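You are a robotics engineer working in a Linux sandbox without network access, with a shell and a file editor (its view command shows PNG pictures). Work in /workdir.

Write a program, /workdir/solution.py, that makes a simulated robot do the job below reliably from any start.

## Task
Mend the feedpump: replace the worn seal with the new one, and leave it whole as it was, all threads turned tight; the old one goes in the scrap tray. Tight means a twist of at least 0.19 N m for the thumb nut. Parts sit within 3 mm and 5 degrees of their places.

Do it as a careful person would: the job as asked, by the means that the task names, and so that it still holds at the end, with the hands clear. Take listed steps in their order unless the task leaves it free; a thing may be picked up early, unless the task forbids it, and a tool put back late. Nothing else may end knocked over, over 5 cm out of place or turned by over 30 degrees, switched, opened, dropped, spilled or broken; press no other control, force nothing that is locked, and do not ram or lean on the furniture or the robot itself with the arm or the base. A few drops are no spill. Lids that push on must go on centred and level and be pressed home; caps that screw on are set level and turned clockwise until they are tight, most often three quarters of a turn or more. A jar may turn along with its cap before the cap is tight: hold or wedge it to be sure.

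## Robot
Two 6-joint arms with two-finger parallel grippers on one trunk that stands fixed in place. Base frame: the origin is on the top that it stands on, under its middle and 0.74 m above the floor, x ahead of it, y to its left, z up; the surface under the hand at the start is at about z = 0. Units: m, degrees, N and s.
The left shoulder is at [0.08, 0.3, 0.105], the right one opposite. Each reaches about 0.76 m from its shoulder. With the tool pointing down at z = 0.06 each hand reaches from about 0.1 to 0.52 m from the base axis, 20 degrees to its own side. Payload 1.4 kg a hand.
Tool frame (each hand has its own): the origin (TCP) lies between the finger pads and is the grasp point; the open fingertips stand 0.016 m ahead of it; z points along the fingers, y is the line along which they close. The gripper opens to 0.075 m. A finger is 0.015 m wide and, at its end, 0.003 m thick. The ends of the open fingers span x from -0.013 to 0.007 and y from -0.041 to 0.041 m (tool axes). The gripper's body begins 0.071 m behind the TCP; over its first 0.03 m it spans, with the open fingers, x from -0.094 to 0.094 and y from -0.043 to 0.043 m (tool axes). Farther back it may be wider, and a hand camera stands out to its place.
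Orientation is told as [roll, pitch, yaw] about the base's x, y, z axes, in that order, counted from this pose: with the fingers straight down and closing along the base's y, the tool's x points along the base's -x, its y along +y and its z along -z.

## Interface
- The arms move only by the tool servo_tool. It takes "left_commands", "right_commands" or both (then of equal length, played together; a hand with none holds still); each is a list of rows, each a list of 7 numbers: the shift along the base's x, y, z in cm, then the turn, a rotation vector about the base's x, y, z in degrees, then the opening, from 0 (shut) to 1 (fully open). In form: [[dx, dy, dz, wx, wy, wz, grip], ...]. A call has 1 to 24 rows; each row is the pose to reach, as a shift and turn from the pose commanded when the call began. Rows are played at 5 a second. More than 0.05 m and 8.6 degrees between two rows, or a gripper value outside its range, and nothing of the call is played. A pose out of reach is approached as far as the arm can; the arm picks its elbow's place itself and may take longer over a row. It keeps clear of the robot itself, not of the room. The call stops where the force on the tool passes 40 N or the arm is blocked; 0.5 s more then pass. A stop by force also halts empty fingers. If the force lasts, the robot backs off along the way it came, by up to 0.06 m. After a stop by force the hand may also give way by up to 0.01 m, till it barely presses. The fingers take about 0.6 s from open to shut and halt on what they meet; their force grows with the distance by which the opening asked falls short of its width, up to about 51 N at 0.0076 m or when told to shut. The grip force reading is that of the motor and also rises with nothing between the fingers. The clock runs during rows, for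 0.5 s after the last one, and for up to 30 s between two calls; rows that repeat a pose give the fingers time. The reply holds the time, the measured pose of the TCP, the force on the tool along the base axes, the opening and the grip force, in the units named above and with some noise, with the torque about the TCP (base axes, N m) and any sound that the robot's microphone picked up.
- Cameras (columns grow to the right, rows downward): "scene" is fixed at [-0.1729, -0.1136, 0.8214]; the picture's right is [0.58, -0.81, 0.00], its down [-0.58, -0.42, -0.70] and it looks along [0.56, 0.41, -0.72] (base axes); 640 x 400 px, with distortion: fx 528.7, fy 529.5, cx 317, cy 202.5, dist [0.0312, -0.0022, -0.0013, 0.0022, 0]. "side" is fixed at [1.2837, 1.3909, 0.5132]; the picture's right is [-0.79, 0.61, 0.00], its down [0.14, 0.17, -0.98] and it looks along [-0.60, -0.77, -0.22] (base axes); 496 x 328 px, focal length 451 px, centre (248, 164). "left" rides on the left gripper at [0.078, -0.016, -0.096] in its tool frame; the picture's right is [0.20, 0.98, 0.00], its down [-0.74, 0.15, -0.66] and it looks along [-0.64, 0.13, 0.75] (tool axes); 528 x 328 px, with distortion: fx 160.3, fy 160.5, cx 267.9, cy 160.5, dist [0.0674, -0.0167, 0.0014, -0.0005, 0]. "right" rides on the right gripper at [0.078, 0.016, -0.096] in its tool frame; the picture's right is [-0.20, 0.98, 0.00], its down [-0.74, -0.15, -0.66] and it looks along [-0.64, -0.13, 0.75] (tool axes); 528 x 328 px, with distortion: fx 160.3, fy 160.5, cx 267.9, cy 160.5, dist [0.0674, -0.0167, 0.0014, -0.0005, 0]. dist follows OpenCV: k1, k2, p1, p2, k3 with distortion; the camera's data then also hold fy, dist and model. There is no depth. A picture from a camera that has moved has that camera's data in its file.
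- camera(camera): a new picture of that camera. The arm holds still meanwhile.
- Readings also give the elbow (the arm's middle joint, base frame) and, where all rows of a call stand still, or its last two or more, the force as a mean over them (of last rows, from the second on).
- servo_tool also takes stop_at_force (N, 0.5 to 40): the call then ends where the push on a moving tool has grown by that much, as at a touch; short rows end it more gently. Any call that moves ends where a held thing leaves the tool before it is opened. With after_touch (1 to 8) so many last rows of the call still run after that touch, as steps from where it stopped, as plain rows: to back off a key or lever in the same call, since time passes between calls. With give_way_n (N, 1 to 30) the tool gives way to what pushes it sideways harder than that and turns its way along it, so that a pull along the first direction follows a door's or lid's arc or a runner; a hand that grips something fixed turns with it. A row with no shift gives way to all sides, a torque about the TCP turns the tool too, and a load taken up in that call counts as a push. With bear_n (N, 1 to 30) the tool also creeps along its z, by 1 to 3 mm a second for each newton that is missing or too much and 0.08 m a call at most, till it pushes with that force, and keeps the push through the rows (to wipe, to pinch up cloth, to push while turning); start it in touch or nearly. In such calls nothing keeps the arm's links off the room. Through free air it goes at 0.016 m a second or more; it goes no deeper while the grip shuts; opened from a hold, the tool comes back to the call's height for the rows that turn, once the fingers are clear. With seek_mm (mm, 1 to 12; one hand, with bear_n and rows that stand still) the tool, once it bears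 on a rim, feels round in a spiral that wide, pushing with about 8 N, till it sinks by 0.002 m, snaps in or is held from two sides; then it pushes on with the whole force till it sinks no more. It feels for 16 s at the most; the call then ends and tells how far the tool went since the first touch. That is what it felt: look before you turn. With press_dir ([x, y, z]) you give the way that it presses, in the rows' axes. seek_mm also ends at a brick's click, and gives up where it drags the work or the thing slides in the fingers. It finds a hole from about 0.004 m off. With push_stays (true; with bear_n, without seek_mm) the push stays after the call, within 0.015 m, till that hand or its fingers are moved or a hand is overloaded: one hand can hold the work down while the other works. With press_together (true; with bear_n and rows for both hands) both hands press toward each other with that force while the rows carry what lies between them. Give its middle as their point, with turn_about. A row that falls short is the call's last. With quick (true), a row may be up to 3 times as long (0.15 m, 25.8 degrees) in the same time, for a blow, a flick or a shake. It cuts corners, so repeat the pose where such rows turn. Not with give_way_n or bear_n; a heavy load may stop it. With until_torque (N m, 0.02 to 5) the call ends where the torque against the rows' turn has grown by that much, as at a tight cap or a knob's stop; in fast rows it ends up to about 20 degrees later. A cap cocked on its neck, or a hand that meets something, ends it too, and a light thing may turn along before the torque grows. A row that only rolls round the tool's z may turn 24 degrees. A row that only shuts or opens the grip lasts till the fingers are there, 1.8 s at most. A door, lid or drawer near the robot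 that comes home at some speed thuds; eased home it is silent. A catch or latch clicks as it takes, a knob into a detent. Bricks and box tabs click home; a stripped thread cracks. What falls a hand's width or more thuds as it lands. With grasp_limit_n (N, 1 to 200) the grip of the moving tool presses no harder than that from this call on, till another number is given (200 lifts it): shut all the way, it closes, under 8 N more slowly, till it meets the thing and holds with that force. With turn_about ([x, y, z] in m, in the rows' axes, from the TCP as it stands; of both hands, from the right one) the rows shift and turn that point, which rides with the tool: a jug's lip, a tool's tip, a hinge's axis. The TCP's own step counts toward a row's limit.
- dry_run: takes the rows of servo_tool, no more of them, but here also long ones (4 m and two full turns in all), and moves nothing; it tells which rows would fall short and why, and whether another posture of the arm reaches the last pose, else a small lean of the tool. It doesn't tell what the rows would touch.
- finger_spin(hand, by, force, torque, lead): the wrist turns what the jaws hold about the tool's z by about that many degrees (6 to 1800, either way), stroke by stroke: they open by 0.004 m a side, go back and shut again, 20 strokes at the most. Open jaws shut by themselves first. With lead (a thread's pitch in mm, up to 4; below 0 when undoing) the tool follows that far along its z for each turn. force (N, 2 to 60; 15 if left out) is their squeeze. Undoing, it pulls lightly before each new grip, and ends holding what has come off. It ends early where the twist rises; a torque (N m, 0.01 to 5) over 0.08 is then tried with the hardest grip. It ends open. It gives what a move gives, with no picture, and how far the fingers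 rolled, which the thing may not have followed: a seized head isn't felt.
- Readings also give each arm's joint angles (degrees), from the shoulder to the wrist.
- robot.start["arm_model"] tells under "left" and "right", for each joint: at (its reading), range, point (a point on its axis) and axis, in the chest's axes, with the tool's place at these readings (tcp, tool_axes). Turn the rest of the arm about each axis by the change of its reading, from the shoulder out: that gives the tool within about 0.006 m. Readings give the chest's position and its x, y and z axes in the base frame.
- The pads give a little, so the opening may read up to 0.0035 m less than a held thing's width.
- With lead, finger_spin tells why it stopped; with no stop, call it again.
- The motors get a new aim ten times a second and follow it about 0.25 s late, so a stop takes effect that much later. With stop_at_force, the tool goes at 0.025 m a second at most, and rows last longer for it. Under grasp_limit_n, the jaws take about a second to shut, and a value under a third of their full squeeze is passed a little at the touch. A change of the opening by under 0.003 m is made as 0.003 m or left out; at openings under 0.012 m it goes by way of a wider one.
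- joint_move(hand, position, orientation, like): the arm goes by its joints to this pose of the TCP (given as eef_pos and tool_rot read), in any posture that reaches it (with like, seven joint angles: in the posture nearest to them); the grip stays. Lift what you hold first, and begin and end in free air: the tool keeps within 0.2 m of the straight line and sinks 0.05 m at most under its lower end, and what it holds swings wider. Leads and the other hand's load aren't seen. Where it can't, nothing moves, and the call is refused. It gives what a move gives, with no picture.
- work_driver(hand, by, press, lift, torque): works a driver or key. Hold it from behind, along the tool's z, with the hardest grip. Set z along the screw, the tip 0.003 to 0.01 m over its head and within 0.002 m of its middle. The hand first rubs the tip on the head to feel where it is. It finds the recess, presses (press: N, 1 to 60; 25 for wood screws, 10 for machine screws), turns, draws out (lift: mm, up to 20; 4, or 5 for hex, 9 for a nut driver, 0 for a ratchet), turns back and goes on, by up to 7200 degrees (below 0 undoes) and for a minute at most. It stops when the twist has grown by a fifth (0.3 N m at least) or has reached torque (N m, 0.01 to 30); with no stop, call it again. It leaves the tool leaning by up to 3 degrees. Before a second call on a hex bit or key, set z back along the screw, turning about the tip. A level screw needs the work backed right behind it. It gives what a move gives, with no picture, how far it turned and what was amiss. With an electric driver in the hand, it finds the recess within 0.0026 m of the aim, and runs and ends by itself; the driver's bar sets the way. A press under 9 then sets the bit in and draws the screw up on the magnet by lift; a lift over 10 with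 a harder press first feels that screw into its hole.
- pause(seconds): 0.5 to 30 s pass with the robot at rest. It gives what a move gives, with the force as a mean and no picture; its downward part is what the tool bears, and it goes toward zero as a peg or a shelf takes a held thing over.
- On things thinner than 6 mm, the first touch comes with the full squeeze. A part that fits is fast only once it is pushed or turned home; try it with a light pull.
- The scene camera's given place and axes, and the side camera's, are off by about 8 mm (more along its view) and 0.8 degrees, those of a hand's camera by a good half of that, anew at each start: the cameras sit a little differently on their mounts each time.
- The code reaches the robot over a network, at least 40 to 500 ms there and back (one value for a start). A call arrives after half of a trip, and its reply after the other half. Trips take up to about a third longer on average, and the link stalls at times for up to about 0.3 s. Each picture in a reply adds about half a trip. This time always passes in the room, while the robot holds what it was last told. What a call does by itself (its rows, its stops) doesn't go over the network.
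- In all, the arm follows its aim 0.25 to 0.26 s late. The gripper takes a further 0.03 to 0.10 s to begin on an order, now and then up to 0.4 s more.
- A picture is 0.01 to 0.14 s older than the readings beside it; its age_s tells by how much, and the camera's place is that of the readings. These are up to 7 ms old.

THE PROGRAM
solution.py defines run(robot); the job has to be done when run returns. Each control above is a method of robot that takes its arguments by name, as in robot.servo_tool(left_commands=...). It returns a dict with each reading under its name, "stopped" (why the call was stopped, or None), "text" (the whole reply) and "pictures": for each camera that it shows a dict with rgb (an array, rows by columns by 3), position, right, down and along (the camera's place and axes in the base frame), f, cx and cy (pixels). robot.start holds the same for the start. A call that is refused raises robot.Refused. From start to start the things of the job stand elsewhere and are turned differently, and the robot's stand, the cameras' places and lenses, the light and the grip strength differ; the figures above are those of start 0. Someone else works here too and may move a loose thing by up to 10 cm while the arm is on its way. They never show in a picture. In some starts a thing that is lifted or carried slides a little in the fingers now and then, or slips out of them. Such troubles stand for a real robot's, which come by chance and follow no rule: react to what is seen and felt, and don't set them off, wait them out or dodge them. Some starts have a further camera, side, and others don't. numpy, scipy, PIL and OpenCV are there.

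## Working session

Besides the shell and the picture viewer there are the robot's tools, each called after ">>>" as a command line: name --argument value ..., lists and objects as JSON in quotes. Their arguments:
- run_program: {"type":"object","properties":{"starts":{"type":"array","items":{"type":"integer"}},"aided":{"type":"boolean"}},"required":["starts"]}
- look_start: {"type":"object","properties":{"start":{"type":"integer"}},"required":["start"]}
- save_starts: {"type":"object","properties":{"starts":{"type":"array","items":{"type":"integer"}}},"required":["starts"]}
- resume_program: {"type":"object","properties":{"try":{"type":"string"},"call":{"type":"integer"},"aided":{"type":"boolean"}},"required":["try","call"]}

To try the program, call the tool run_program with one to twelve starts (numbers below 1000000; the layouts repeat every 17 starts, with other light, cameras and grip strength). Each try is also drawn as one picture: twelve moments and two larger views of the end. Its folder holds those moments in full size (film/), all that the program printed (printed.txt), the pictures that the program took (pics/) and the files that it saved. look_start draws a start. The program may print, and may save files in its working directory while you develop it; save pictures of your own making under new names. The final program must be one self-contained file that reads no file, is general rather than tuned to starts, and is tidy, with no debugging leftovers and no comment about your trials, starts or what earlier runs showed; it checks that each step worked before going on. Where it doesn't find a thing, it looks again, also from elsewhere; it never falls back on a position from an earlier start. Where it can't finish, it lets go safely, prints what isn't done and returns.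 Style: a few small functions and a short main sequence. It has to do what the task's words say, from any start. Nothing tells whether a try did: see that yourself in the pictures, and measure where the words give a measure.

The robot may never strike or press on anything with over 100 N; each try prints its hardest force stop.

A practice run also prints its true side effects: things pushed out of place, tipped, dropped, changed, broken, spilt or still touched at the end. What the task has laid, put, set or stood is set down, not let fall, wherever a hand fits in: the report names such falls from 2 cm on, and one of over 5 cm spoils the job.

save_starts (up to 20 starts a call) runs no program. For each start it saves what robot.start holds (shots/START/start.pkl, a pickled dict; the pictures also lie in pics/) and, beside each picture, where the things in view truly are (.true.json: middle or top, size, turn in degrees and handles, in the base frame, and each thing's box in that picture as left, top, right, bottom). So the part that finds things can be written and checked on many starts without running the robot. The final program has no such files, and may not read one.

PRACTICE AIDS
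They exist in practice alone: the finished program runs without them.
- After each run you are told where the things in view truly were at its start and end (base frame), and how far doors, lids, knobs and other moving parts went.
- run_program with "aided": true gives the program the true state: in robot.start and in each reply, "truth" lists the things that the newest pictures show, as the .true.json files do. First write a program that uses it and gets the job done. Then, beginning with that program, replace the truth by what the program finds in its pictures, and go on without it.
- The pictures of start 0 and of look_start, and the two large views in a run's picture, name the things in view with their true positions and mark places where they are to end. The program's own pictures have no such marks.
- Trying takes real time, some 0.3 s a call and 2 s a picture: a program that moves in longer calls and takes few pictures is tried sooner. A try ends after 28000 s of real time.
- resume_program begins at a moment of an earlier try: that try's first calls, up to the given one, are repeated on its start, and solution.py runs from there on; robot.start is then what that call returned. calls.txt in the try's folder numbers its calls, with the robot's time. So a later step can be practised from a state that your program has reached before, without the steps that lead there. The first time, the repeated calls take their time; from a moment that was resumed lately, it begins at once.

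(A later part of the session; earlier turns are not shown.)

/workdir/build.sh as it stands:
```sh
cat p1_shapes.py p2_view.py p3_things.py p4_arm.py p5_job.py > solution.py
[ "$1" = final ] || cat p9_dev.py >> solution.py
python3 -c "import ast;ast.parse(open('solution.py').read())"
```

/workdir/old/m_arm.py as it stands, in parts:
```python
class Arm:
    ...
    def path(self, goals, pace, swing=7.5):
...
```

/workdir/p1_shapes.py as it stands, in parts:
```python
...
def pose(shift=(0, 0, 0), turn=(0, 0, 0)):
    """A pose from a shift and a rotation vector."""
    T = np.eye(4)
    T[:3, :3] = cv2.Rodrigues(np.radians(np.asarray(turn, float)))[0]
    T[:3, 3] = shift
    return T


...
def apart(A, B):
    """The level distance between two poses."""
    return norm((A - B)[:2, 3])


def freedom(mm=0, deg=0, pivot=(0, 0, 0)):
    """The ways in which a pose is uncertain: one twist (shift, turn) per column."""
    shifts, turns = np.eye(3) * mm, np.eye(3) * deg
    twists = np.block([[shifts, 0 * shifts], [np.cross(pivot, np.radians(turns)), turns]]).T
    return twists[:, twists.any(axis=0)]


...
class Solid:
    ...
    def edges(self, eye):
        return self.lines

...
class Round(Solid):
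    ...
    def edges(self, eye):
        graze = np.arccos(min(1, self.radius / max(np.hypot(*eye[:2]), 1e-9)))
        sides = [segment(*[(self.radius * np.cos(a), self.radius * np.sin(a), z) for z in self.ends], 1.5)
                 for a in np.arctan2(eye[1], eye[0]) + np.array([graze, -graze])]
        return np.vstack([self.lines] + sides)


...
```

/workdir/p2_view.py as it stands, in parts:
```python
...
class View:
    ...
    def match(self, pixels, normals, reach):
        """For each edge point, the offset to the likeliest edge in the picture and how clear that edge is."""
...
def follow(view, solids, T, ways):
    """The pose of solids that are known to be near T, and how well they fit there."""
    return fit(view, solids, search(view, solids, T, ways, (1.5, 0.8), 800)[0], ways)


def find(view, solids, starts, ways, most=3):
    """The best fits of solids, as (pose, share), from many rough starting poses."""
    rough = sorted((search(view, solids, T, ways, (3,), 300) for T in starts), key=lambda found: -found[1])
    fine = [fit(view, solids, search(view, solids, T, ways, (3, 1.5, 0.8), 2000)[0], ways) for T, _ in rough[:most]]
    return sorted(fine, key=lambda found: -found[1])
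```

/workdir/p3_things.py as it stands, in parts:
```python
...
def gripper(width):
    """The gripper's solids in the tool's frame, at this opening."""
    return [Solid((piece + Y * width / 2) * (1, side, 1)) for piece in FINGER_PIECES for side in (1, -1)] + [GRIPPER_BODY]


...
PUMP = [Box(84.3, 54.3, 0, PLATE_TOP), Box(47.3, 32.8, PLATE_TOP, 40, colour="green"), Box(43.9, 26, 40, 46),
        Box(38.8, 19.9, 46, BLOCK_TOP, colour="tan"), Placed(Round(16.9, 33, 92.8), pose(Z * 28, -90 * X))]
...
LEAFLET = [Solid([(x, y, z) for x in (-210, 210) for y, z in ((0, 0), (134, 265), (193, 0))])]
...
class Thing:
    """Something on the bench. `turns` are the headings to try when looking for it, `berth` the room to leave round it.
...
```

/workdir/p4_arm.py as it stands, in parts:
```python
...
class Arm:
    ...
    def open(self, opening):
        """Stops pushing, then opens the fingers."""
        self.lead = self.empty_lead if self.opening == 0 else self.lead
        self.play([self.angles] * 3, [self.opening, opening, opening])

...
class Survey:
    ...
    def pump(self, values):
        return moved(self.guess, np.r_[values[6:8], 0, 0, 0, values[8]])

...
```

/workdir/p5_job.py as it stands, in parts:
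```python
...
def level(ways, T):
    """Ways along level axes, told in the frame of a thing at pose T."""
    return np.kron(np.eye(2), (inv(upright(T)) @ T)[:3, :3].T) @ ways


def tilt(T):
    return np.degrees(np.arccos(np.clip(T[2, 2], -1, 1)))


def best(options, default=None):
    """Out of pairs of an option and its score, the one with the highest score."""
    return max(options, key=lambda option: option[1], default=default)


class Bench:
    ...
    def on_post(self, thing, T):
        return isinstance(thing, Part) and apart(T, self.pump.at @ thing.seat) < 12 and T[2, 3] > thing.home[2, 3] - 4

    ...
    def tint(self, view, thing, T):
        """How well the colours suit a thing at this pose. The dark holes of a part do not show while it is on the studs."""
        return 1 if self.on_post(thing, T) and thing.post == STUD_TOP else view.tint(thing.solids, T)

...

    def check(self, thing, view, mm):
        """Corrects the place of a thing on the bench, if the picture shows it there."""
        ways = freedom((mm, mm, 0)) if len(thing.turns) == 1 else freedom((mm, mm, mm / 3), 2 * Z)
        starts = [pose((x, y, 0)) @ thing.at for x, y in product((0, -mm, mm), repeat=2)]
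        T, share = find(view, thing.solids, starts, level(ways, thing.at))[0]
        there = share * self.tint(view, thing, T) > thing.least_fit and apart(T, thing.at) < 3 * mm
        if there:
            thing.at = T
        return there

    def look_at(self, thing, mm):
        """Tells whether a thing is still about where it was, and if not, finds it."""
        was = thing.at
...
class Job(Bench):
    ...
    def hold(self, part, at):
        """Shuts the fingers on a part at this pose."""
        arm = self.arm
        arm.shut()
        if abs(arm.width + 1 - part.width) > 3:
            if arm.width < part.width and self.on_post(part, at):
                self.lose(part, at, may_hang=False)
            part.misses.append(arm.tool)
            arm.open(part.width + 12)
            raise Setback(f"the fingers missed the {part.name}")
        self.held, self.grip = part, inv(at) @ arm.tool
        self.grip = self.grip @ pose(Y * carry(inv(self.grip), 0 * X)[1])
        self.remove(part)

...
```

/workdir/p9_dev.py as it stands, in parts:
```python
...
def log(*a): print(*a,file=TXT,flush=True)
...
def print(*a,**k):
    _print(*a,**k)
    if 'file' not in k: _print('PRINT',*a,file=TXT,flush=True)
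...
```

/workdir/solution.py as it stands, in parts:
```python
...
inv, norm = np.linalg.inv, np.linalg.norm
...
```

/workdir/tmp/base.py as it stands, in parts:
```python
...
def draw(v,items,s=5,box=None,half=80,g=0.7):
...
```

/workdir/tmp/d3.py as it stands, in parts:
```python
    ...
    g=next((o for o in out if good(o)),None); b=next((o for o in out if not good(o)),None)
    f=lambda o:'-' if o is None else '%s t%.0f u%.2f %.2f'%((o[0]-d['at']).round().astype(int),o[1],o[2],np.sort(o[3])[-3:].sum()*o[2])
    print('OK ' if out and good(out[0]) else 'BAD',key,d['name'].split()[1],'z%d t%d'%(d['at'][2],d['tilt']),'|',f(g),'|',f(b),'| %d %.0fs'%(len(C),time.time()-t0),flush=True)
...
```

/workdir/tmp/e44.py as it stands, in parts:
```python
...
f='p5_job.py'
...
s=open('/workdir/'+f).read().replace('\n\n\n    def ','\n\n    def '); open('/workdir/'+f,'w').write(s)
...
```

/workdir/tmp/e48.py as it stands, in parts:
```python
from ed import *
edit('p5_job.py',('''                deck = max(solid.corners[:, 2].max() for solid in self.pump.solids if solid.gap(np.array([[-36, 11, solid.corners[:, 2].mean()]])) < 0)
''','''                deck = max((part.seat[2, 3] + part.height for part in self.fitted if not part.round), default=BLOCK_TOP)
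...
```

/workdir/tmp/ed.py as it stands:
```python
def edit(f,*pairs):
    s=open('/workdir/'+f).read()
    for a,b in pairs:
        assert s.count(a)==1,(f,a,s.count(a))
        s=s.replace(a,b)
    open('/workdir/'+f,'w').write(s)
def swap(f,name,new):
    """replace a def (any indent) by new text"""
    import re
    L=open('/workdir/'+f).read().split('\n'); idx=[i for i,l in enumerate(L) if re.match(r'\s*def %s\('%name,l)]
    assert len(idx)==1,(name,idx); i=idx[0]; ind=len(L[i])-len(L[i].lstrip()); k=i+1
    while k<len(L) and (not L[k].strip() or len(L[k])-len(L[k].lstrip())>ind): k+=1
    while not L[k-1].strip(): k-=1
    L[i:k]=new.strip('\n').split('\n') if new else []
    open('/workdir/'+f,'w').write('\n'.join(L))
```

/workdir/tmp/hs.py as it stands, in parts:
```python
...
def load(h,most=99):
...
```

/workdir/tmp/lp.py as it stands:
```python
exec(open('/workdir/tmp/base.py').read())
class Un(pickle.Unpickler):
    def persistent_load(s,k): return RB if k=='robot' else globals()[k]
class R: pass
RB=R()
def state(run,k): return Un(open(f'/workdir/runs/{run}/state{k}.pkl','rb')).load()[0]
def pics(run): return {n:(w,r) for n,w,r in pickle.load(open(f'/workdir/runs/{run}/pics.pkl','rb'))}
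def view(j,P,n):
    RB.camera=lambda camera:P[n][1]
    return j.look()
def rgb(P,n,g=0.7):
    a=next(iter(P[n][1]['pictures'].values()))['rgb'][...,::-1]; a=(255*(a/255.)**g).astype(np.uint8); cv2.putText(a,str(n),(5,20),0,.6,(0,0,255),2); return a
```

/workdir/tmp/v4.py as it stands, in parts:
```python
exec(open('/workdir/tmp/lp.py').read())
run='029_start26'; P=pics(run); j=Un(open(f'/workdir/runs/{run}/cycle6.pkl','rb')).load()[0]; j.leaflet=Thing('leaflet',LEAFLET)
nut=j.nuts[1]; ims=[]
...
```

View /workdir/tmp/o.png

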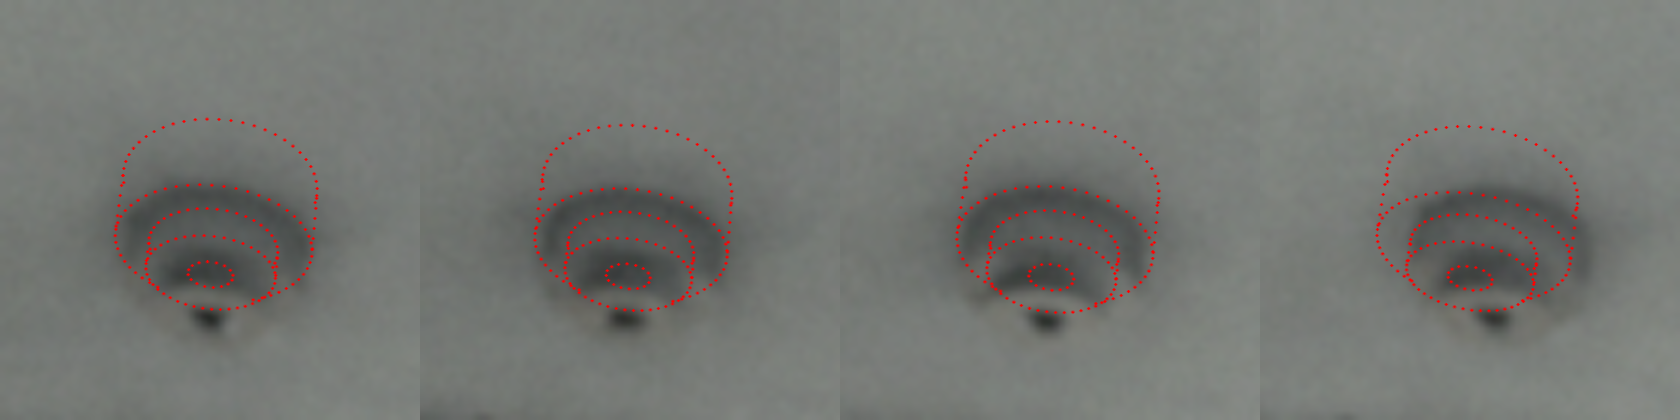

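```bash
cd /workdir/tmp && cat > v5.py <<'EOF'
exec(open('/workdir/tmp/lp.py').read())
run='029_start26'; P=pics(run); j=Un(open(f'/workdir/runs/{run}/cycle6.pkl','rb')).load()[0]; j.leaflet=Thing('leaflet',LEAFLET)
nut=j.nuts[1]; ims=[]
for n in (422,437,452,467):
    v=view(j,P,n); T=j.pump.at@pose((-44,-144,12.9),X*180); v.screens=v.screens[:1]
    fs=sorted((follow(v,nut.solids,pose((x,y,0))@T,level(freedom((2,2,0)),T)) for x,y in product((0,-6,6),repeat=2)),key=lambda f:-f[1])
    for U,share in fs[:3]: print(n,(inv(j.pump.at)@U)[:3,3],'%.2f %.2f'%(share,v.tint(nut.solids,U)))
    U=fs[0][0]
    ims.append(draw(v,[(v.edges(nut.solids,U),U)],s=6,half=35))
cv2.imwrite('o.png',np.hstack(ims))
EOF
python3 v5.py
```

```text
422 [ -37.97 -139.29   12.9 ] 0.39 1.00
422 [ -37.98 -139.29   12.9 ] 0.39 1.00
422 [ -37.97 -139.28   12.9 ] 0.39 1.00
437 [ -38.96 -140.27   12.9 ] 0.37 1.00
437 [ -39.02 -140.12   12.9 ] 0.37 1.00
437 [ -38.98 -140.11   12.9 ] 0.36 1.00
452 [ -38.88 -139.85   12.9 ] 0.38 1.00
452 [ -38.85 -139.81   12.9 ] 0.38 1.00
452 [ -38.85 -139.81   12.9 ] 0.38 1.00
467 [ -38.43 -140.08   12.9 ] 0.47 1.00
467 [ -38.45 -140.12   12.9 ] 0.47 1.00
467 [ -38.45 -140.13   12.9 ] 0.47 1.00
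```

```bash
cd /workdir/tmp && cat > e49.py <<'EOF'
from ed import *
swap('p5_job.py','check','''
    def check(self, thing, view, mm):
        """Corrects the place of a thing on the bench, if the picture shows it there."""
        ways = level(freedom((mm, mm, 0)) if len(thing.turns) == 1 else freedom((mm, mm, mm / 3), 2 * Z), thing.at)
        starts = [pose((x, y, 0)) @ thing.at for x, y in product((0, -mm, mm), repeat=2)]
        fits = find(view, thing.solids, starts, ways) + [follow(view, thing.solids, T, ways / 3) for T in starts]
        T, share = best((T, share * self.tint(view, thing, T)) for T, share in fits)
        there = share > 0.85 * thing.least_fit and apart(T, thing.at) < 3 * mm
        if there:
            thing.at = T
        return there
''')
EOF
python3 e49.py; cat > v6.py <<'EOF'
exec(open('/workdir/tmp/lp.py').read())
import re
V=lambda s:np.array([float(x) for x in s.split()])
runs=[r.split('/')[-2] for r in sorted(glob.glob('/workdir/runs/02[79]_*/pics.pkl'))]; tot=0
for run in runs[int(sys.argv[1])::2]:
    P=pics(run); j=Un(open([f for f in (f'/workdir/runs/{run}/cycle1.pkl',f'/workdir/runs/{run}/state1.pkl') if os.path.exists(f)][0],'rb')).load()[0]
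    j.held=None; n=0; k=0
    for l in open(f'/workdir/runs/{run}/log.txt'):
        m=re.match(r'(\d+) PIC',l)
        if m: n=int(m[1])
        m=re.match(r'\s*\. check (.*) (True|False) (\[.*?\]) \[(.*?)\]\[(.*?)\]',l)
        if m and m[1]!='scrap tray':
            part=next(p for p in (*j.nuts,j.bar,j.head,j.collar,j.worn_seal,j.new_seal) if p.name==m[1])
            T=j.pump.at@pose(V(m[4]),Rotation.from_euler('xyz',V(m[5]),degrees=True).as_rotvec(degrees=True)); part.at=T
            v=view(j,P,n); bottom='look_at' not in P[n][0]; v.shaded=bottom; v.screens=[(gripper(part.width+12),j.arm.tool),(PUMP,j.pump.at)]
            ok=j.check(part,v,3 if bottom else 6); tot+=1
            if str(ok)!=m[2] or apart(part.at,T)>2: print(run,n,m[1],bottom,m[2],m[3][-18:],ok,'%.1f'%apart(part.at,T),'tilt %.0f'%tilt(T),flush=True)
print(tot)
EOF
(OMP_NUM_THREADS=1 python3 v6.py 0 > o1 2>&1 &  OMP_NUM_THREADS=1 python3 v6.py 1 > o2 2>&1; wait); cat o1 o2
```

```text
027_start104 228 clamp bar False True [0.84, 0.84, 0.84] True 4.5 tilt 0
027_start104 230 clamp bar True True [0.77, 0.77, 0.77] True 4.5 tilt 0
027_start104 251 thumb nut False True [0.68, 0.68, 0.69] True 2.8 tilt 0
027_start104 254 thumb nut True True [0.64, 0.64, 0.64] True 3.1 tilt 0
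027_start113 246 thumb nut True False [0.15, 0.15, 0.15] True 0.6 tilt 0
027_start115 223 clamp bar False True [0.69, 0.55, 0.56] True 3.5 tilt 0
027_start115 225 clamp bar True True [0.61, 0.61, 0.61] True 4.2 tilt 0
027_start115 247 thumb nut False True [0.58, 0.58, 0.58] True 2.9 tilt 0
027_start115 249 thumb nut True True [0.63, 0.63, 0.63] True 2.9 tilt 0
027_start115 311 thumb nut False True [0.6, 0.6, 0.6] True 2.1 tilt 0
027_start115 313 thumb nut True True [0.57, 0.57, 0.57] True 2.4 tilt 0
027_start176 153 new seal True True [0.43, 0.43, 0.43] True 2.4 tilt 0
029_start18 303 thumb nut True True [0.39, 0.39, 0.39] True 2.6 tilt 0
029_start23 252 thumb nut False False [0.17, 0.17, 0.17] True 10.3 tilt 0
029_start23 276 thumb nut False True [0.3, 0.29, 0.29] True 4.8 tilt 0
029_start23 300 thumb nut False True [0.33, 0.33, 0.32] True 2.4 tilt 0
029_start23 319 thumb nut True True [0.39, 0.39, 0.39] True 4.1 tilt 0
029_start23 339 thumb nut False True  0.31, 0.31, 0.31] True 3.9 tilt 0
029_start23 342 thumb nut False True [0.3, 0.3, 0.3] True 2.9 tilt 0
029_start23 344 thumb nut True True [0.32, 0.32, 0.31] True 4.6 tilt 0
029_start23 361 thumb nut True True [0.36, 0.29, 0.29] True 4.2 tilt 0
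029_start23 387 thumb nut False True [0.18, 0.31, 0.18] True 4.9 tilt 0
029_start23 389 thumb nut True True [0.27, 0.27, 0.27] True 2.3 tilt 0
029_start23 443 thumb nut False False  0.36, 0.36, 0.36] True 8.9 tilt 0
029_start23 479 thumb nut False False  0.36, 0.35, 0.35] True 11.1 tilt 0
029_start23 490 thumb nut False False  0.21, 0.21, 0.21] True 2.6 tilt 0
029_start23 525 thumb nut False False  0.21, 0.21, 0.21] True 2.8 tilt 0
029_start23 536 thumb nut False False  0.21, 0.21, 0.21] True 4.4 tilt 0
029_start23 547 thumb nut False False  0.25, 0.25, 0.25] True 9.3 tilt 0
029_start23 558 thumb nut False False  0.32, 0.32, 0.32] True 9.3 tilt 0
029_start23 571 thumb nut False False  0.48, 0.48, 0.48] True 8.9 tilt 0
029_start23 593 thumb nut False False  0.22, 0.22, 0.22] True 2.8 tilt 0
029_start23 604 thumb nut False False  0.24, 0.23, 0.24] True 10.0 tilt 0
029_start23 616 thumb nut False False  0.37, 0.22, 0.22] True 3.2 tilt 0
029_start23 627 thumb nut False False  0.27, 0.27, 0.27] True 11.4 tilt 0
029_start23 652 thumb nut False False  0.21, 0.21, 0.21] True 3.9 tilt 0
029_start23 747 thumb nut False False 7, 0.2, 0.21, 0.2] True 0.9 tilt 0
029_start23 758 thumb nut False False  0.18, 0.17, 0.18] True 0.9 tilt 0
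029_start23 771 thumb nut False False  0.25, 0.25, 0.25] True 11.2 tilt 0
029_start26 347 thumb nut False True [0.46, 0.45, 0.44] True 2.5 tilt 0
029_start26 349 thumb nut True True [0.32, 0.32, 0.32] True 2.7 tilt 0
029_start26 380 thumb nut False True  0.47, 0.47, 0.46] True 2.5 tilt 0
029_start26 382 thumb nut True True [0.53, 0.52, 0.53] True 2.7 tilt 0
029_start26 396 thumb nut False True [0.54, 0.53, 0.53] True 2.2 tilt 0
029_start26 398 thumb nut True True [0.4, 0.41, 0.41] True 2.4 tilt 0
029_start26 422 thumb nut False False  0.24, 0.24, 0.24] True 6.8 tilt 180
029_start26 437 thumb nut False False  0.23, 0.23, 0.24] True 9.5 tilt 180
029_start26 452 thumb nut False False  0.25, 0.24, 0.23] True 6.4 tilt 180
029_start26 467 thumb nut False True  0.27, 0.27, 0.27] True 12.5 tilt 180
029_start26 491 thumb nut False False 53, 0.2, 0.2, 0.2] True 3.2 tilt 180
029_start26 506 thumb nut False True  0.47, 0.47, 0.47] True 2.3 tilt 180
029_start26 529 thumb nut False True  0.42, 0.43, 0.42] True 2.3 tilt 180
029_start26 554 thumb nut False True 5, 0.4, 0.4, 0.39] True 2.4 tilt 180
029_start26 580 thumb nut False True 55, 0.4, 0.4, 0.4] True 2.3 tilt 180
029_start26 664 thumb nut False False  0.25, 0.25, 0.26] True 1.5 tilt 0
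029_start26 742 thumb nut False False  0.25, 0.26, 0.14] True 6.4 tilt 180
255
027_start108 227 clamp bar False True [0.79, 0.79, 0.79] True 3.4 tilt 0
027_start108 229 clamp bar True True [0.64, 0.64, 0.64] True 3.4 tilt 0
027_start108 254 thumb nut False True [0.67, 0.68, 0.67] True 2.3 tilt 0
027_start108 256 thumb nut True True [0.77, 0.77, 0.77] True 2.3 tilt 0
027_start108 310 thumb nut False True [0.56, 0.55, 0.56] True 2.6 tilt 0
027_start108 312 thumb nut True True [0.57, 0.57, 0.57] True 3.0 tilt 0
027_start114 148 new seal False True [0.53, 0.52, 0.53] True 2.6 tilt 0
027_start114 250 clamp bar False True 86, 0.8, 0.8, 0.8] True 2.3 tilt 0
027_start114 252 clamp bar True True [0.75, 0.75, 0.75] True 2.5 tilt 0
027_start114 277 thumb nut True False [0.72, 0.72, 0.72] True 1.1 tilt 0
027_start116 167 new seal False True  0.59, 0.59, 0.59] True 2.1 tilt 0
027_start116 170 new seal False True [0.58, 0.58, 0.58] True 2.4 tilt 0
027_start116 254 clamp bar False True [0.82, 0.82, 0.82] True 3.1 tilt 0
027_start116 256 clamp bar True True [0.69, 0.69, 0.69] True 3.0 tilt 0
027_start116 338 thumb nut False True [0.56, 0.56, 0.56] True 2.5 tilt 0
027_start116 340 thumb nut True True [0.58, 0.59, 0.59] True 2.9 tilt 0
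027_start125 227 clamp bar False True [0.72, 0.72, 0.72] True 2.2 tilt 0
027_start125 229 clamp bar True True [0.61, 0.61, 0.62] True 2.1 tilt 0
027_start159 228 clamp bar False True [0.81, 0.81, 0.8] True 3.0 tilt 0
027_start159 230 clamp bar True True [0.67, 0.67, 0.67] True 2.8 tilt 0
027_start159 251 thumb nut False True [0.73, 0.73, 0.73] True 2.2 tilt 0
027_start159 253 thumb nut True True [0.64, 0.64, 0.64] True 2.1 tilt 0
027_start159 314 thumb nut False True [0.59, 0.59, 0.6] True 2.4 tilt 0
027_start159 316 thumb nut True True [0.6, 0.6, 0.6] True 2.5 tilt 0
029_start17 72 thumb nut False False  0.25, 0.25, 0.26] True 10.9 tilt 0
029_start19 135 thumb nut False True , 0.31, 0.3, 0.31] True 4.2 tilt 180
029_start19 138 thumb nut False False [0.24, 0.24, 0.24] True 6.2 tilt 180
029_start21 368 thumb nut True True [0.37, 0.36, 0.37] True 2.2 tilt 0
029_start25 104 thumb nut False False 0, 0.16, 0.0, 0.0] True 6.5 tilt 180
029_start25 231 thumb nut False False  0.16, 0.16, 0.16] True 4.9 tilt 0
029_start25 286 thumb nut False False  0.25, 0.25, 0.25] True 16.3 tilt 90
029_start25 307 thumb nut False False  0.23, 0.23, 0.24] True 8.3 tilt 0
165
```

```bash
cd /workdir/tmp && cat > e50.py <<'EOF'
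from ed import *
edit('p5_job.py',('''            if arm.width < part.width and self.on_post(part, at):
''','''            if arm.width < part.width or not self.on_post(part, at):
'''))
EOF
python3 e50.py; cd .. && sh build.sh && echo '{"code":"/workdir/tmp/x3.py","cycles":{"clamp bar":2,"pump head":2,"seal collar":2},"calls":480}' > dev.json
```

```text
(no output)
```

>>> run_program --starts '[34,36,37,38,39,41,42,43,44,45,47,49]' --aided true

```text
start 34: the program ran to its end; ended at 524 s after 169 calls; force stops 0; side effects: none; picture: runs/030_start34/film.png
truly, at the start (base frame, m): wash block middle [0.392, 0.272, 0.054], turned -135.0 degrees; new seal middle [0.455, 0.177, 0.005], turned 20.0 degrees; pump head middle [0.392, 0.272, 0.082], turned -135.0 degrees; clamp bar middle [0.392, 0.272, 0.107], turned -135.0 degrees; thumb nut middle [0.412, 0.292, 0.117], turned -135.0 degrees; thumb nut middle [0.373, 0.252, 0.117], turned -135.0 degrees; pmp scrap top [0.251, 0.131, 0.004], turned -135.0 degrees; scrap tray middle [0.251, 0.131, 0.013], turned -135.0 degrees; leaflet middle [0.572, -0.001, 0.133], turned -152.0 degrees
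truly, at the end (base frame, m): wash block middle [0.392, 0.272, 0.054], turned -135.0 degrees; new seal middle [0.455, 0.177, 0.005], turned 20.0 degrees; pump head middle [0.392, 0.272, 0.082], turned -135.0 degrees; clamp bar middle [0.383, 0.28, 0.115], turned -131.0 degrees; thumb nut middle [0.325, 0.401, 0.007], turned 121.0 degrees; thumb nut middle [0.464, 0.4, 0.007], turned 122.0 degrees; pmp scrap top [0.251, 0.131, 0.004], turned -135.0 degrees; leaflet middle [0.572, -0.001, 0.133], turned -152.0 degrees; scrap tray middle [0.251, 0.131, 0.013], turned -135.0 degrees
cycle: the held thing left the tool (injected)
cycle: the fingers find no way to the clamp bar
cycle: the fingers find no way to the clamp bar
cycle: the fingers find no way to the clamp bar
cycle: the fingers find no way to the clamp bar
cycle: the fingers find no way to the clamp bar

start 36: the program ran to its end; ended at 879 s after 291 calls; force stops 0; side effects: none; picture: runs/030_start36/film.png
truly, at the start (base frame, m): wash block middle [0.322, 0.202, 0.054], turned -135.0 degrees; new seal middle [0.343, 0.349, 0.005], turned 82.0 degrees; pump head middle [0.322, 0.202, 0.082], turned -135.0 degrees; clamp bar middle [0.322, 0.202, 0.107], turned -135.0 degrees; thumb nut middle [0.342, 0.221, 0.117], turned -135.0 degrees; thumb nut middle [0.302, 0.182, 0.117], turned -135.0 degrees; pmp scrap top [0.18, 0.06, 0.004], turned -135.0 degrees; scrap tray middle [0.18, 0.06, 0.013], turned -135.0 degrees; leaflet middle [0.591, -0.003, 0.133], turned -122.0 degrees
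truly, at the end (base frame, m): wash block middle [0.322, 0.202, 0.054], turned -135.0 degrees; support ring middle [0.322, 0.202, 0.066], turned -135.0 degrees; new seal middle [0.361, 0.361, 0.005], turned 73.0 degrees; seal collar middle [0.322, 0.202, 0.085], turned -135.0 degrees; pump head middle [0.442, 0.341, 0.02], turned -111.0 degrees; clamp bar middle [0.356, 0.316, 0.005], turned -37.0 degrees; thumb nut middle [0.194, 0.272, 0.007], turned 134.0 degrees; thumb nut middle [0.254, 0.331, 0.007], turned 142.0 degrees; worn seal middle [0.322, 0.202, 0.075], turned -135.0 degrees; pmp scrap top [0.18, 0.06, 0.004], turned -135.0 degrees; scrap tray middle [0.18, 0.06, 0.013], turned -135.0 degrees; leaflet middle [0.591, -0.003, 0.133], turned -122.0 degrees
cycle: the held thing left the tool (injected)
cycle: the fingers did not get down beside the clamp bar
cycle: the fingers missed the clamp bar
cycle: something is in the hand's way
cycle: something is in the hand's way
cycle: something is in the hand's way
cycle: the held thing left the tool (injected)
cycle: something is in the hand's way
cycle: something is in the hand's way
cycle: something is in the hand's way
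cycle: something is in the hand's way
cycle: something is in the hand's way
aside: something is in the hand's way
aside: something is in the hand's way
aside: something is in the hand's way
aside: something is in the hand's way
aside: something is in the hand's way
aside: something is in the hand's way

start 37: the program ran to its end; ended at 2347 s after 617 calls; force stops 0; side effects: none; picture: runs/030_start37/film.png
truly, at the start (base frame, m): wash block middle [0.357, 0.237, 0.054], turned -135.0 degrees; new seal middle [0.437, 0.362, 0.005], turned 142.0 degrees; pump head middle [0.357, 0.237, 0.082], turned -135.0 degrees; clamp bar middle [0.357, 0.237, 0.106], turned -135.0 degrees; thumb nut middle [0.377, 0.257, 0.117], turned -136.0 degrees; thumb nut middle [0.337, 0.217, 0.117], turned -135.0 degrees; pmp scrap top [0.216, 0.095, 0.004], turned -135.0 degrees; leaflet middle [0.595, 0.077, 0.133], turned -146.0 degrees; scrap tray middle [0.216, 0.095, 0.013], turned -135.0 degrees
truly, at the end (base frame, m): wash block middle [0.357, 0.237, 0.054], turned -135.0 degrees; support ring middle [0.357, 0.237, 0.066], turned -135.0 degrees; new seal middle [0.437, 0.362, 0.005], turned 142.0 degrees; seal collar middle [0.356, 0.384, 0.005], turned -105.0 degrees; pump head middle [0.427, 0.088, 0.027], turned 168.0 degrees; clamp bar middle [0.199, 0.221, 0.005], turned -136.0 degrees; thumb nut middle [0.231, 0.307, 0.007], turned 136.0 degrees; thumb nut middle [0.289, 0.369, 0.007], turned -173.0 degrees; worn seal middle [0.357, 0.237, 0.075], turned -135.0 degrees; pmp scrap top [0.216, 0.095, 0.004], turned -135.0 degrees; scrap tray middle [0.216, 0.095, 0.013], turned -135.0 degrees; leaflet middle [0.609, 0.061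, 0.133], turned -142.0 degrees
cycle: the held thing left the tool (injected)
cycle: the held thing left the tool (injected)
cycle: the held thing left the tool (injected)
cycle: the fingers missed the pump head
cycle: the pump head is nowhere to be seen
cycle: the pump head is nowhere to be seen
cycle: the pump head is nowhere to be seen
cycle: the pump head is nowhere to be seen

start 38: the program ran to its end; ended at 2270 s after 624 calls; force stops 2, the hardest at 41 N; side effects: pmp head is still touched; picture: runs/030_start38/film.png
truly, at the start (base frame, m): wash block middle [0.322, 0.202, 0.054], turned -135.0 degrees; new seal middle [0.478, 0.231, 0.005], turned 175.0 degrees; pump head middle [0.322, 0.202, 0.082], turned -135.0 degrees; clamp bar middle [0.322, 0.202, 0.107], turned -135.0 degrees; thumb nut middle [0.342, 0.221, 0.117], turned -135.0 degrees; thumb nut middle [0.302, 0.182, 0.117], turned -135.0 degrees; pmp scrap top [0.18, 0.06, 0.004], turned -135.0 degrees; leaflet middle [0.532, -0.002, 0.133], turned -138.0 degrees; scrap tray middle [0.18, 0.06, 0.013], turned -135.0 degrees
truly, at the end (base frame, m): wash block middle [0.322, 0.201, 0.054], turned -135.0 degrees; support ring middle [0.322, 0.201, 0.066], turned -135.0 degrees; new seal middle [0.478, 0.231, 0.005], turned 175.0 degrees; seal collar middle [0.322, 0.201, 0.085], turned -94.0 degrees; pump head middle [0.345, 0.225, 0.114], turned 134.0 degrees; clamp bar middle [0.18, 0.198, 0.005], turned -135.0 degrees; thumb nut middle [0.255, 0.328, 0.007], turned 133.0 degrees; thumb nut middle [0.396, 0.331, 0.007], turned -175.0 degrees; worn seal middle [0.321, 0.201, 0.075], turned -144.0 degrees; pmp scrap top [0.18, 0.06, 0.004],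 turned -135.0 degrees; scrap tray middle [0.18, 0.06, 0.013], turned -135.0 degrees; leaflet middle [0.532, -0.002, 0.133], turned -138.0 degrees
cycle: the held thing left the tool (injected)
cycle: the held thing left the tool (injected)
cycle: the held thing left the tool (injected)
cycle: the fingers missed the pump head
cycle: the pump head is nowhere to be seen
cycle: stopped in row 11 (left hand): the arm was blocked (hand on something outside); the commanded pose is now the measured one
cycle: stopped in row 11 (left hand): the force on the tool passed its limit at 40 N (the readings are from after the stop); the commanded pose is now the measured one
cycle: stopped in row 11 (left hand): the arm was blocked (hand on something outside); the commanded pose is now the measured one
aside: stopped in row 3 (left hand): the force on the tool passed its limit at 41 N (the readings are from after the stop); the commanded pose is now the measured one
aside: stopped in row 2 (left hand): the held thing left the tool; the commanded pose is now the measured one
aside: the pump was not where it had been
aside: something is in the hand's way
aside: something is in the hand's way
aside: something is in the hand's way

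start 39: the program ran to its end; ended at 1488 s after 487 calls; force stops 1, the hardest at 40 N; side effects: none; picture: runs/030_start39/film.png
truly, at the start (base frame, m): wash block middle [0.322, 0.202, 0.054], turned -135.0 degrees; new seal middle [0.423, 0.25, 0.005], turned 78.0 degrees; pump head middle [0.322, 0.202, 0.082], turned -135.0 degrees; clamp bar middle [0.322, 0.202, 0.107], turned -135.0 degrees; thumb nut middle [0.342, 0.221, 0.117], turned -135.0 degrees; thumb nut middle [0.302, 0.182, 0.117], turned -135.0 degrees; pmp scrap top [0.18, 0.06, 0.004], turned -135.0 degrees; leaflet middle [0.506, -0.03, 0.133], turned -145.0 degrees; scrap tray middle [0.18, 0.06, 0.013], turned -135.0 degrees
truly, at the end (base frame, m): wash block middle [0.322, 0.201, 0.054], turned -135.0 degrees; support ring middle [0.322, 0.201, 0.066], turned -135.0 degrees; new seal middle [0.423, 0.25, 0.005], turned 78.0 degrees; seal collar middle [0.195, 0.277, 0.005], turned -140.0 degrees; pump head middle [0.343, 0.389, 0.02], turned -136.0 degrees; clamp bar middle [0.247, 0.223, 0.005], turned -135.0 degrees; thumb nut middle [0.252, 0.332, 0.007], turned 161.0 degrees; thumb nut middle [0.396, 0.331, 0.007], turned 149.0 degrees; worn seal middle [0.321, 0.202, 0.075], turned -135.0 degrees; pmp scrap top [0.18, 0.06, 0.004], turned -135.0 degrees; scrap tray middle [0.18, 0.06, 0.013], turned -135.0 degrees; leaflet middle [0.506, -0.03, 0.133], turned -145.0 degrees
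cycle: the held thing left the tool (injected)
cycle: the held thing left the tool (injected)
cycle: the fingers missed the clamp bar
cycle: the fingers missed the clamp bar
cycle: the fingers find no way to the clamp bar
cycle: the fingers find no way to the clamp bar
cycle: the fingers find no way to the clamp bar
cycle: the held thing left the tool (injected)
cycle: the held thing left the tool (injected)
cycle: stopped in row 4 (left hand): the force on the tool passed its limit at 40 N (the readings are from after the stop); the commanded pose is now the measured one
cycle: something is in the hand's way
cycle: the held thing left the tool (injected)
cycle: the held thing left the tool (injected)

start 41: the program ran to its end; ended at 995 s after 309 calls; force stops 1, the hardest at 62 N; side effects: none; picture: runs/030_start41/film.png
truly, at the start (base frame, m): wash block middle [0.322, 0.202, 0.054], turned -135.0 degrees; new seal middle [0.237, 0.152, 0.005], turned -180.0 degrees; pump head middle [0.322, 0.202, 0.082], turned -135.0 degrees; clamp bar middle [0.322, 0.202, 0.107], turned -135.0 degrees; thumb nut middle [0.342, 0.221, 0.117], turned -135.0 degrees; thumb nut middle [0.302, 0.182, 0.117], turned -135.0 degrees; pmp scrap top [0.18, 0.06, 0.004], turned -135.0 degrees; scrap tray middle [0.18, 0.06, 0.013], turned -135.0 degrees; leaflet middle [0.634, 0.029, 0.133], turned -140.0 degrees
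truly, at the end (base frame, m): wash block middle [0.322, 0.202, 0.054], turned -135.0 degrees; support ring middle [0.322, 0.202, 0.066], turned -135.0 degrees; new seal middle [0.237, 0.152, 0.005], turned -180.0 degrees; seal collar middle [0.322, 0.202, 0.085], turned -135.0 degrees; pump head middle [0.311, 0.23, 0.12], turned 145.0 degrees; clamp bar middle [0.179, 0.23, 0.005], turned -135.0 degrees; thumb nut middle [0.25, 0.331, 0.007], turned 159.0 degrees; thumb nut middle [0.394, 0.333, 0.007], turned 130.0 degrees; worn seal middle [0.322, 0.202, 0.075], turned -135.0 degrees; pmp scrap top [0.18, 0.06, 0.004], turned -135.0 degrees; scrap tray middle [0.18, 0.06, 0.013], turned -135.0 degrees; leaflet middle [0.634, 0.029, 0.133], turned -140.0 degrees
cycle: the held thing left the tool (injected)
cycle: the held thing left the tool (injected)
cycle: the held thing left the tool (injected)
cycle: stopped in row 20 (left hand): the held thing left the tool; the commanded pose is now the measured one
cycle: stopped in row 9 (left hand): the force on the tool passed its limit at 62 N (the readings are from after the stop); the commanded pose is now the measured one
cycle: a pose is out of reach
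cycle: a pose is out of reach
cycle: a pose is out of reach
aside: something is in the hand's way
aside: something is in the hand's way
aside: something is in the hand's way
aside: something is in the hand's way
aside: something is in the hand's way
aside: a pose is out of reach

start 42: the program ran to its end; ended at 741 s after 226 calls; force stops 0; side effects: pmp head is still touched; picture: runs/030_start42/film.png
truly, at the start (base frame, m): wash block middle [0.357, 0.308, 0.054], turned -135.0 degrees; new seal middle [0.314, 0.423, 0.005], turned -97.0 degrees; pump head middle [0.357, 0.308, 0.082], turned -135.0 degrees; clamp bar middle [0.357, 0.308, 0.107], turned -135.0 degrees; thumb nut middle [0.377, 0.327, 0.117], turned -135.0 degrees; thumb nut middle [0.337, 0.288, 0.117], turned -135.0 degrees; pmp scrap top [0.216, 0.166, 0.004], turned -135.0 degrees; scrap tray middle [0.216, 0.166, 0.013], turned -135.0 degrees; leaflet middle [0.504, 0.001, 0.133], turned -127.0 degrees
truly, at the end (base frame, m): wash block middle [0.357, 0.308, 0.054], turned -135.0 degrees; support ring middle [0.357, 0.308, 0.066], turned -135.0 degrees; new seal middle [0.314, 0.423, 0.005], turned -97.0 degrees; seal collar middle [0.357, 0.308, 0.085], turned -135.0 degrees; pump head middle [0.352, 0.398, 0.155], turned -147.0 degrees; clamp bar middle [0.376, 0.414, 0.013], turned -24.0 degrees; thumb nut middle [0.228, 0.381, 0.007], turned 137.0 degrees; thumb nut middle [0.428, 0.436, 0.007], turned 137.0 degrees; worn seal middle [0.357, 0.308, 0.075], turned -135.0 degrees; pmp scrap top [0.216, 0.166, 0.004], turned -135.0 degrees; scrap tray middle [0.216, 0.166, 0.013], turned -135.0 degrees; leaflet middle [0.504, 0.001, 0.133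], turned -127.0 degrees
cycle: the held thing left the tool (injected)
cycle: the fingers find no way to the clamp bar
cycle: the fingers find no way to the clamp bar
cycle: the fingers find no way to the clamp bar
cycle: the fingers find no way to the clamp bar
cycle: the fingers find no way to the clamp bar
cycle: the held thing left the tool (injected)
cycle: stopped in row 5 (left hand): the arm was blocked; the commanded pose is now the measured one
cycle: something is in the hand's way
cycle: something is in the hand's way
cycle: something is in the hand's way
cycle: something is in the hand's way

start 43: the program ran to its end; ended at 1373 s after 376 calls; force stops 0; side effects: none; picture: runs/030_start43/film.png
truly, at the start (base frame, m): wash block middle [0.322, 0.202, 0.054], turned -135.0 degrees; new seal middle [0.485, 0.246, 0.005], turned -46.0 degrees; pump head middle [0.322, 0.202, 0.082], turned -135.0 degrees; clamp bar middle [0.322, 0.202, 0.107], turned -135.0 degrees; thumb nut middle [0.342, 0.221, 0.117], turned -135.0 degrees; thumb nut middle [0.302, 0.182, 0.117], turned -135.0 degrees; pmp scrap top [0.18, 0.06, 0.004], turned -135.0 degrees; scrap tray middle [0.18, 0.06, 0.013], turned -135.0 degrees; leaflet middle [0.552, -0.043, 0.133], turned -145.0 degrees
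truly, at the end (base frame, m): wash block middle [0.322, 0.202, 0.054], turned -136.0 degrees; support ring middle [0.321, 0.202, 0.066], turned -136.0 degrees; new seal middle [0.485, 0.246, 0.005], turned -46.0 degrees; seal collar middle [0.179, 0.229, 0.005], turned -120.0 degrees; pump head middle [0.341, 0.395, 0.02], turned -135.0 degrees; clamp bar middle [0.298, 0.259, 0.036], turned -45.0 degrees; thumb nut middle [0.252, 0.331, 0.007], turned 140.0 degrees; thumb nut middle [0.396, 0.336, 0.007], turned -174.0 degrees; worn seal middle [0.321, 0.202, 0.075], turned -136.0 degrees; pmp scrap top [0.18, 0.06, 0.004], turned -135.0 degrees; scrap tray middle [0.18, 0.06, 0.013], turned -135.0 degrees; leaflet middle [0.558, -0.05, 0.133], turned -146.0 degrees
cycle: the held thing left the tool (injected)
cycle: stopped in row 2 (left hand): the arm was blocked (upper arm on something outside); the commanded pose is now the measured one
cycle: the fingers find no way to the clamp bar
cycle: the fingers find no way to the clamp bar
cycle: the fingers find no way to the clamp bar
cycle: the fingers find no way to the clamp bar
cycle: something is in the hand's way
cycle: something is in the hand's way
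cycle: something is in the hand's way
cycle: something is in the hand's way
cycle: something is in the hand's way
cycle: something is in the hand's way
cycle: something is in the hand's way
cycle: something is in the hand's way
cycle: something is in the hand's way
cycle: something is in the hand's way
cycle: something is in the hand's way
cycle: something is in the hand's way

start 44: the program ran to its end; ended at 2261 s after 581 calls; force stops 0; side effects: none; picture: runs/030_start44/film.png
truly, at the start (base frame, m): wash block middle [0.322, 0.343, 0.054], turned -135.0 degrees; new seal middle [0.251, 0.38, 0.005], turned -42.0 degrees; pump head middle [0.322, 0.343, 0.082], turned -135.0 degrees; clamp bar middle [0.322, 0.343, 0.106], turned -135.0 degrees; thumb nut middle [0.342, 0.363, 0.117], turned -135.0 degrees; thumb nut middle [0.302, 0.323, 0.117], turned -135.0 degrees; pmp scrap top [0.18, 0.202, 0.004], turned -135.0 degrees; leaflet middle [0.439, 0.111, 0.133], turned -116.0 degrees; scrap tray middle [0.18, 0.202, 0.013], turned -135.0 degrees
truly, at the end (base frame, m): wash block middle [0.322, 0.343, 0.054], turned -135.0 degrees; support ring middle [0.322, 0.343, 0.066], turned -135.0 degrees; new seal middle [0.251, 0.38, 0.005], turned -42.0 degrees; seal collar middle [0.439, 0.425, 0.005], turned -140.0 degrees; pump head middle [0.469, 0.284, 0.027], turned 142.0 degrees; clamp bar middle [0.356, 0.513, 0.005], turned -135.0 degrees; thumb nut middle [0.256, 0.474, 0.007], turned 147.0 degrees; thumb nut middle [0.399, 0.469, 0.007], turned 142.0 degrees; worn seal middle [0.322, 0.343, 0.075], turned -139.0 degrees; pmp scrap top [0.18, 0.202, 0.004], turned -135.0 degrees; scrap tray middle [0.18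, 0.202, 0.013], turned -135.0 degrees; leaflet middle [0.501, 0.058, 0.133], turned -133.0 degrees
cycle: the held thing left the tool (injected)
cycle: the held thing left the tool (injected)
cycle: the held thing left the tool (injected)
cycle: the fingers missed the pump head
cycle: the pump head is nowhere to be seen
cycle: the pump head is nowhere to be seen
cycle: the pump head is nowhere to be seen
cycle: the pump head is nowhere to be seen

start 45: the program ran to its end; ended at 2334 s after 612 calls; force stops 0; side effects: none; picture: runs/030_start45/film.png
truly, at the start (base frame, m): wash block middle [0.357, 0.237, 0.054], turned -135.0 degrees; new seal middle [0.506, 0.493, 0.005], turned -143.0 degrees; pump head middle [0.357, 0.237, 0.082], turned -135.0 degrees; clamp bar middle [0.357, 0.237, 0.107], turned -135.0 degrees; thumb nut middle [0.377, 0.257, 0.117], turned -135.0 degrees; thumb nut middle [0.337, 0.217, 0.117], turned -135.0 degrees; pmp scrap top [0.216, 0.095, 0.004], turned -135.0 degrees; scrap tray middle [0.216, 0.095, 0.013], turned -135.0 degrees; leaflet middle [0.504, -0.015, 0.133], turned -115.0 degrees
truly, at the end (base frame, m): wash block middle [0.357, 0.237, 0.054], turned -135.0 degrees; support ring middle [0.357, 0.237, 0.066], turned -135.0 degrees; new seal middle [0.506, 0.493, 0.005], turned -143.0 degrees; seal collar middle [0.469, 0.323, 0.005], turned -135.0 degrees; pump head middle [0.377, 0.425, 0.02], turned -135.0 degrees; clamp bar middle [0.217, 0.268, 0.005], turned -136.0 degrees; thumb nut middle [0.289, 0.368, 0.007], turned -164.0 degrees; thumb nut middle [0.43, 0.366, 0.007], turned -174.0 degrees; worn seal middle [0.357, 0.237, 0.075], turned -135.0 degrees; pmp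 scrap top [0.216, 0.095, 0.004], turned -135.0 degrees; leaflet middle [0.504, -0.015, 0.133], turned -115.0 degrees; scrap tray middle [0.216, 0.095, 0.013], turned -135.0 degrees
cycle: the held thing left the tool (injected)
cycle: the held thing left the tool (injected)
cycle: the held thing left the tool (injected)
cycle: the fingers missed the pump head
cycle: the pump head is nowhere to be seen
cycle: the pump head is nowhere to be seen
cycle: the pump head is nowhere to be seen

start 47: the program ran to its end; ended at 1636 s after 490 calls; force stops 0; side effects: none; picture: runs/030_start47/film.png
truly, at the start (base frame, m): wash block middle [0.322, 0.202, 0.054], turned -135.0 degrees; new seal middle [0.395, 0.182, 0.005], turned -101.0 degrees; pump head middle [0.322, 0.202, 0.082], turned -135.0 degrees; clamp bar middle [0.322, 0.202, 0.107], turned -135.0 degrees; thumb nut middle [0.342, 0.221, 0.117], turned -135.0 degrees; thumb nut middle [0.302, 0.182, 0.117], turned -135.0 degrees; pmp scrap top [0.18, 0.06, 0.004], turned -135.0 degrees; scrap tray middle [0.18, 0.06, 0.013], turned -135.0 degrees; leaflet middle [0.587, -0.019, 0.133], turned -122.0 degrees
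truly, at the end (base frame, m): 
cycle: the held thing left the tool (injected)
cycle: the held thing left the tool (injected)
cycle: the fingers find no way to the clamp bar
cycle: the fingers find no way to the clamp bar
cycle: the fingers find no way to the clamp bar
cycle: the fingers find no way to the clamp bar
cycle: the fingers find no way to the clamp bar
cycle: the held thing left the tool (injected)
cycle: something is in the hand's way
cycle: the held thing left the tool (injected)

start 49: the program ran to its end; ended at 1149 s after 362 calls; force stops 0; side effects: none; picture: runs/030_start49/film.png
truly, at the start (base frame, m): wash block middle [0.235, -0.08, 0.054], turned -90.0 degrees; new seal middle [0.222, 0.154, 0.005], turned -41.0 degrees; pump head middle [0.235, -0.08, 0.082], turned -90.0 degrees; clamp bar middle [0.235, -0.08, 0.107], turned -90.0 degrees; thumb nut middle [0.235, -0.052, 0.117], turned -90.0 degrees; thumb nut middle [0.235, -0.108, 0.117], turned -90.0 degrees; pmp scrap top [0.235, -0.28, 0.004], turned -90.0 degrees; scrap tray middle [0.235, -0.28, 0.013], turned -90.0 degrees; leaflet middle [0.564, -0.105, 0.133], turned -80.0 degrees
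truly, at the end (base frame, m): wash block middle [0.235, -0.08, 0.054], turned -90.0 degrees; support ring middle [0.235, -0.08, 0.066], turned -90.0 degrees; new seal middle [0.222, 0.154, 0.005], turned -41.0 degrees; seal collar middle [0.235, -0.08, 0.085], turned -90.0 degrees; pump head middle [0.124, 0.119, 0.02], turned -89.0 degrees; clamp bar middle [0.12, 0.005, 0.005], turned -90.0 degrees; thumb nut middle [0.095, -0.116, 0.007], turned -124.0 degrees; thumb nut middle [0.202, 0.061, 0.007], turned -175.0 degrees; worn seal middle [0.235, -0.08, 0.075], turned -90.0 degrees; pmp scrap top [0.235, -0.28, 0.004], turned -90.0 degrees; scrap tray middle [0.235, -0.28, 0.013], turned -90.0 degrees; leaflet middle [0.564, -0.105, 0.133], turned -80.0 degrees
cycle: the held thing left the tool (injected)
cycle: the held thing left the tool (injected)
cycle: the held thing left the tool (injected)
cycle: the hand finds no clear way
cycle: the hand finds no clear way
cycle: something is in the hand's way
cycle: something is in the hand's way
cycle: something is in the hand's way
aside: something is in the hand's way
aside: something is in the hand's way
aside: something is in the hand's way
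aside: something is in the hand's way
aside: something is in the hand's way
aside: something is in the hand's way
```

```bash
cd /workdir/tmp; python3 R.py 030 200
```

```text
34 1 B FAIL 132-169 (1,-12,115 t90) H[1,-5 t50] !find no way to !find no way to !find no way to !find no way to !find no way to
36 1 B FAIL 134-206 (-107,-57,5 t180) H[-108,-59 t0] !did not get do !missed the cla H[-107,-57 t0] !something is i !something is i !something is i
36 2 A FAIL 227-267 (-183,-13,20 t0) H[-180,-12 t0] !something is i !something is i !something is i !something is i !something is i
37 1 A ok 132-172 H[122,-99 t0]
37 2 A ok 172-214 H[122,-100 t0]
37 3 B FAIL 235-603 (56,155,27 t64) H[5,-2 t0] !missed the pum !the pump head  !the pump head  !the pump head  !the pump head 
38 1 A ok 130-170 H[102,-96 t0]
38 2 A ok 170-210 H[103,-98 t0]
38 3 B FAIL 231-580 (-32,-4,115 t37) H[-1,6 t0] !missed the pum (-28,4,114 t37) (-29,-2,111 t7) (-30,-0,110 t12) (-30,-1,110 t3) (-28,-1,110 t9) (-30,-3,111 t20) (-29,1,110 t6) (-31,3,111 t16) (-26,1,110 t13) (-28,-2,110
39 1 A ok 135-178 (74,-115,5 t0) H[74,-116 t0] (77,-124,5 t0)
39 2 B FAIL 178-262 (47,-73,5 t0) H[48,-73 t0] !missed the cla (41,-68,5 t0) H[41,-68 t0] !missed the cla H[38,-68 t0] !find no way to !find no way to !find no way to
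39 3 A ok 279-320 H[-146,-122 t0] (-146,-120,54 t1) (-147,-119,20 t0)
39 4 B ok 320-386 (-121,-122,40 t36) ! 4 (left hand) (-137,-117,38 t31) !something is i (-150,-119,29 t5) (-146,-118,20 t0) H[-144,-117 t0] (-146,-119,54 t1) (-148,-118,20 t0)
39 5 A ok 401-441 (18,-116,5 t0) H[18,-115 t0] (37,-143,5 t0)
39 6 B ok 441-487 (27,-106,5 t0) H[27,-106 t0] (36,-144,5 t0)
41 1 A ok 132-174 H[82,-122 t0]
41 2 A ok 174-215 H[81,-120 t0]
41 3 B FAIL 234-283 ! 20 (left hand (-12,-1,152 t37) ! 9 (left hand) !a pose is out  !a pose is out  !a pose is out 
42 1 B FAIL 132-179 (-88,-62,13 t90) H[-42,185 t35] !find no way to !find no way to !find no way to !find no way to !find no way to
42 2 B FAIL 196-226 ! 5 (left hand) !something is i !something is i !something is i !something is i
43 1 B FAIL 133-281 (-24,-58,36 t90) H[-32,33 t14] H[-35,213 t29] ! 2 (left hand) H[75,214 t36] !find no way to !find no way to !find no way to !find no way to
43 2 B FAIL 300-324 !something is i !something is i !something is i !something is i !something is i !something is i
43 3 A FAIL 342-376 !something is i !something is i !something is i !something is i !something is i !something is i
44 1 A ok 130-166 H[-144,-97 t0]
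44 2 A ok 166-202 H[-140,-101 t0]
44 3 B FAIL 223-564 (-62,146,27 t64) H[-1,0 t0] !missed the pum !the pump head  !the pump head  !the pump head  !the pump head 
45 1 A ok 132-175 (72,-110,5 t0) H[74,-111 t0] (78,-122,5 t0)
45 2 B ok 175-228 (41,-137,5 t0) H[42,-137 t0] (77,-121,5 t0)
45 3 B FAIL 248-596 (-117,-106,39 t90) H[-4,-1 t0] !missed the pum (-126,-106,42 t101) (-115,-96,43 t90) (-124,-120,39 t90) !the pump head  (-148,-131,39 t90) !the pump head  (-154,-123,39 t90) !the pump head  (-170,-139
47 1 B ok 130-206 (-61,-115,5 t0) H[-61,-115 t0] (100,-98,5 t0) H[100,-98 t0]
47 2 B FAIL 206-239 (65,-174,5 t0) H[65,-175 t0] !find no way to !find no way to !find no way to !find no way to !find no way to
47 3 B FAIL 257-415 (-122,-124,40 t87) !something is i (-108,-122,44 t110) (-70,-122,20 t180) H[-71,-117 t0] (-145,-125,58 t178) (-146,-124,20 t180) H[-142,-122 t0] (-143,-126,54 t179)
47 4 B FAIL 431-490 H[3,2 t28] H[-144,24 t0]
49 1 B ok 131-199 (-65,-72,5 t0) H[-65,-72 t0] (28,-90,5 t0) H[28,-90 t0] (-84,-114,5 t0)
49 2 A ok 199-233 H[-84,-114 t0]
49 3 B FAIL 254-336 (-27,-1,110 t16) H[-21,-5 t16] (-189,-108,59 t2) (-199,-111,20 t0) H[-198,-121 t0] !the hand finds !the hand finds !something is i !something is i !something is i
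```

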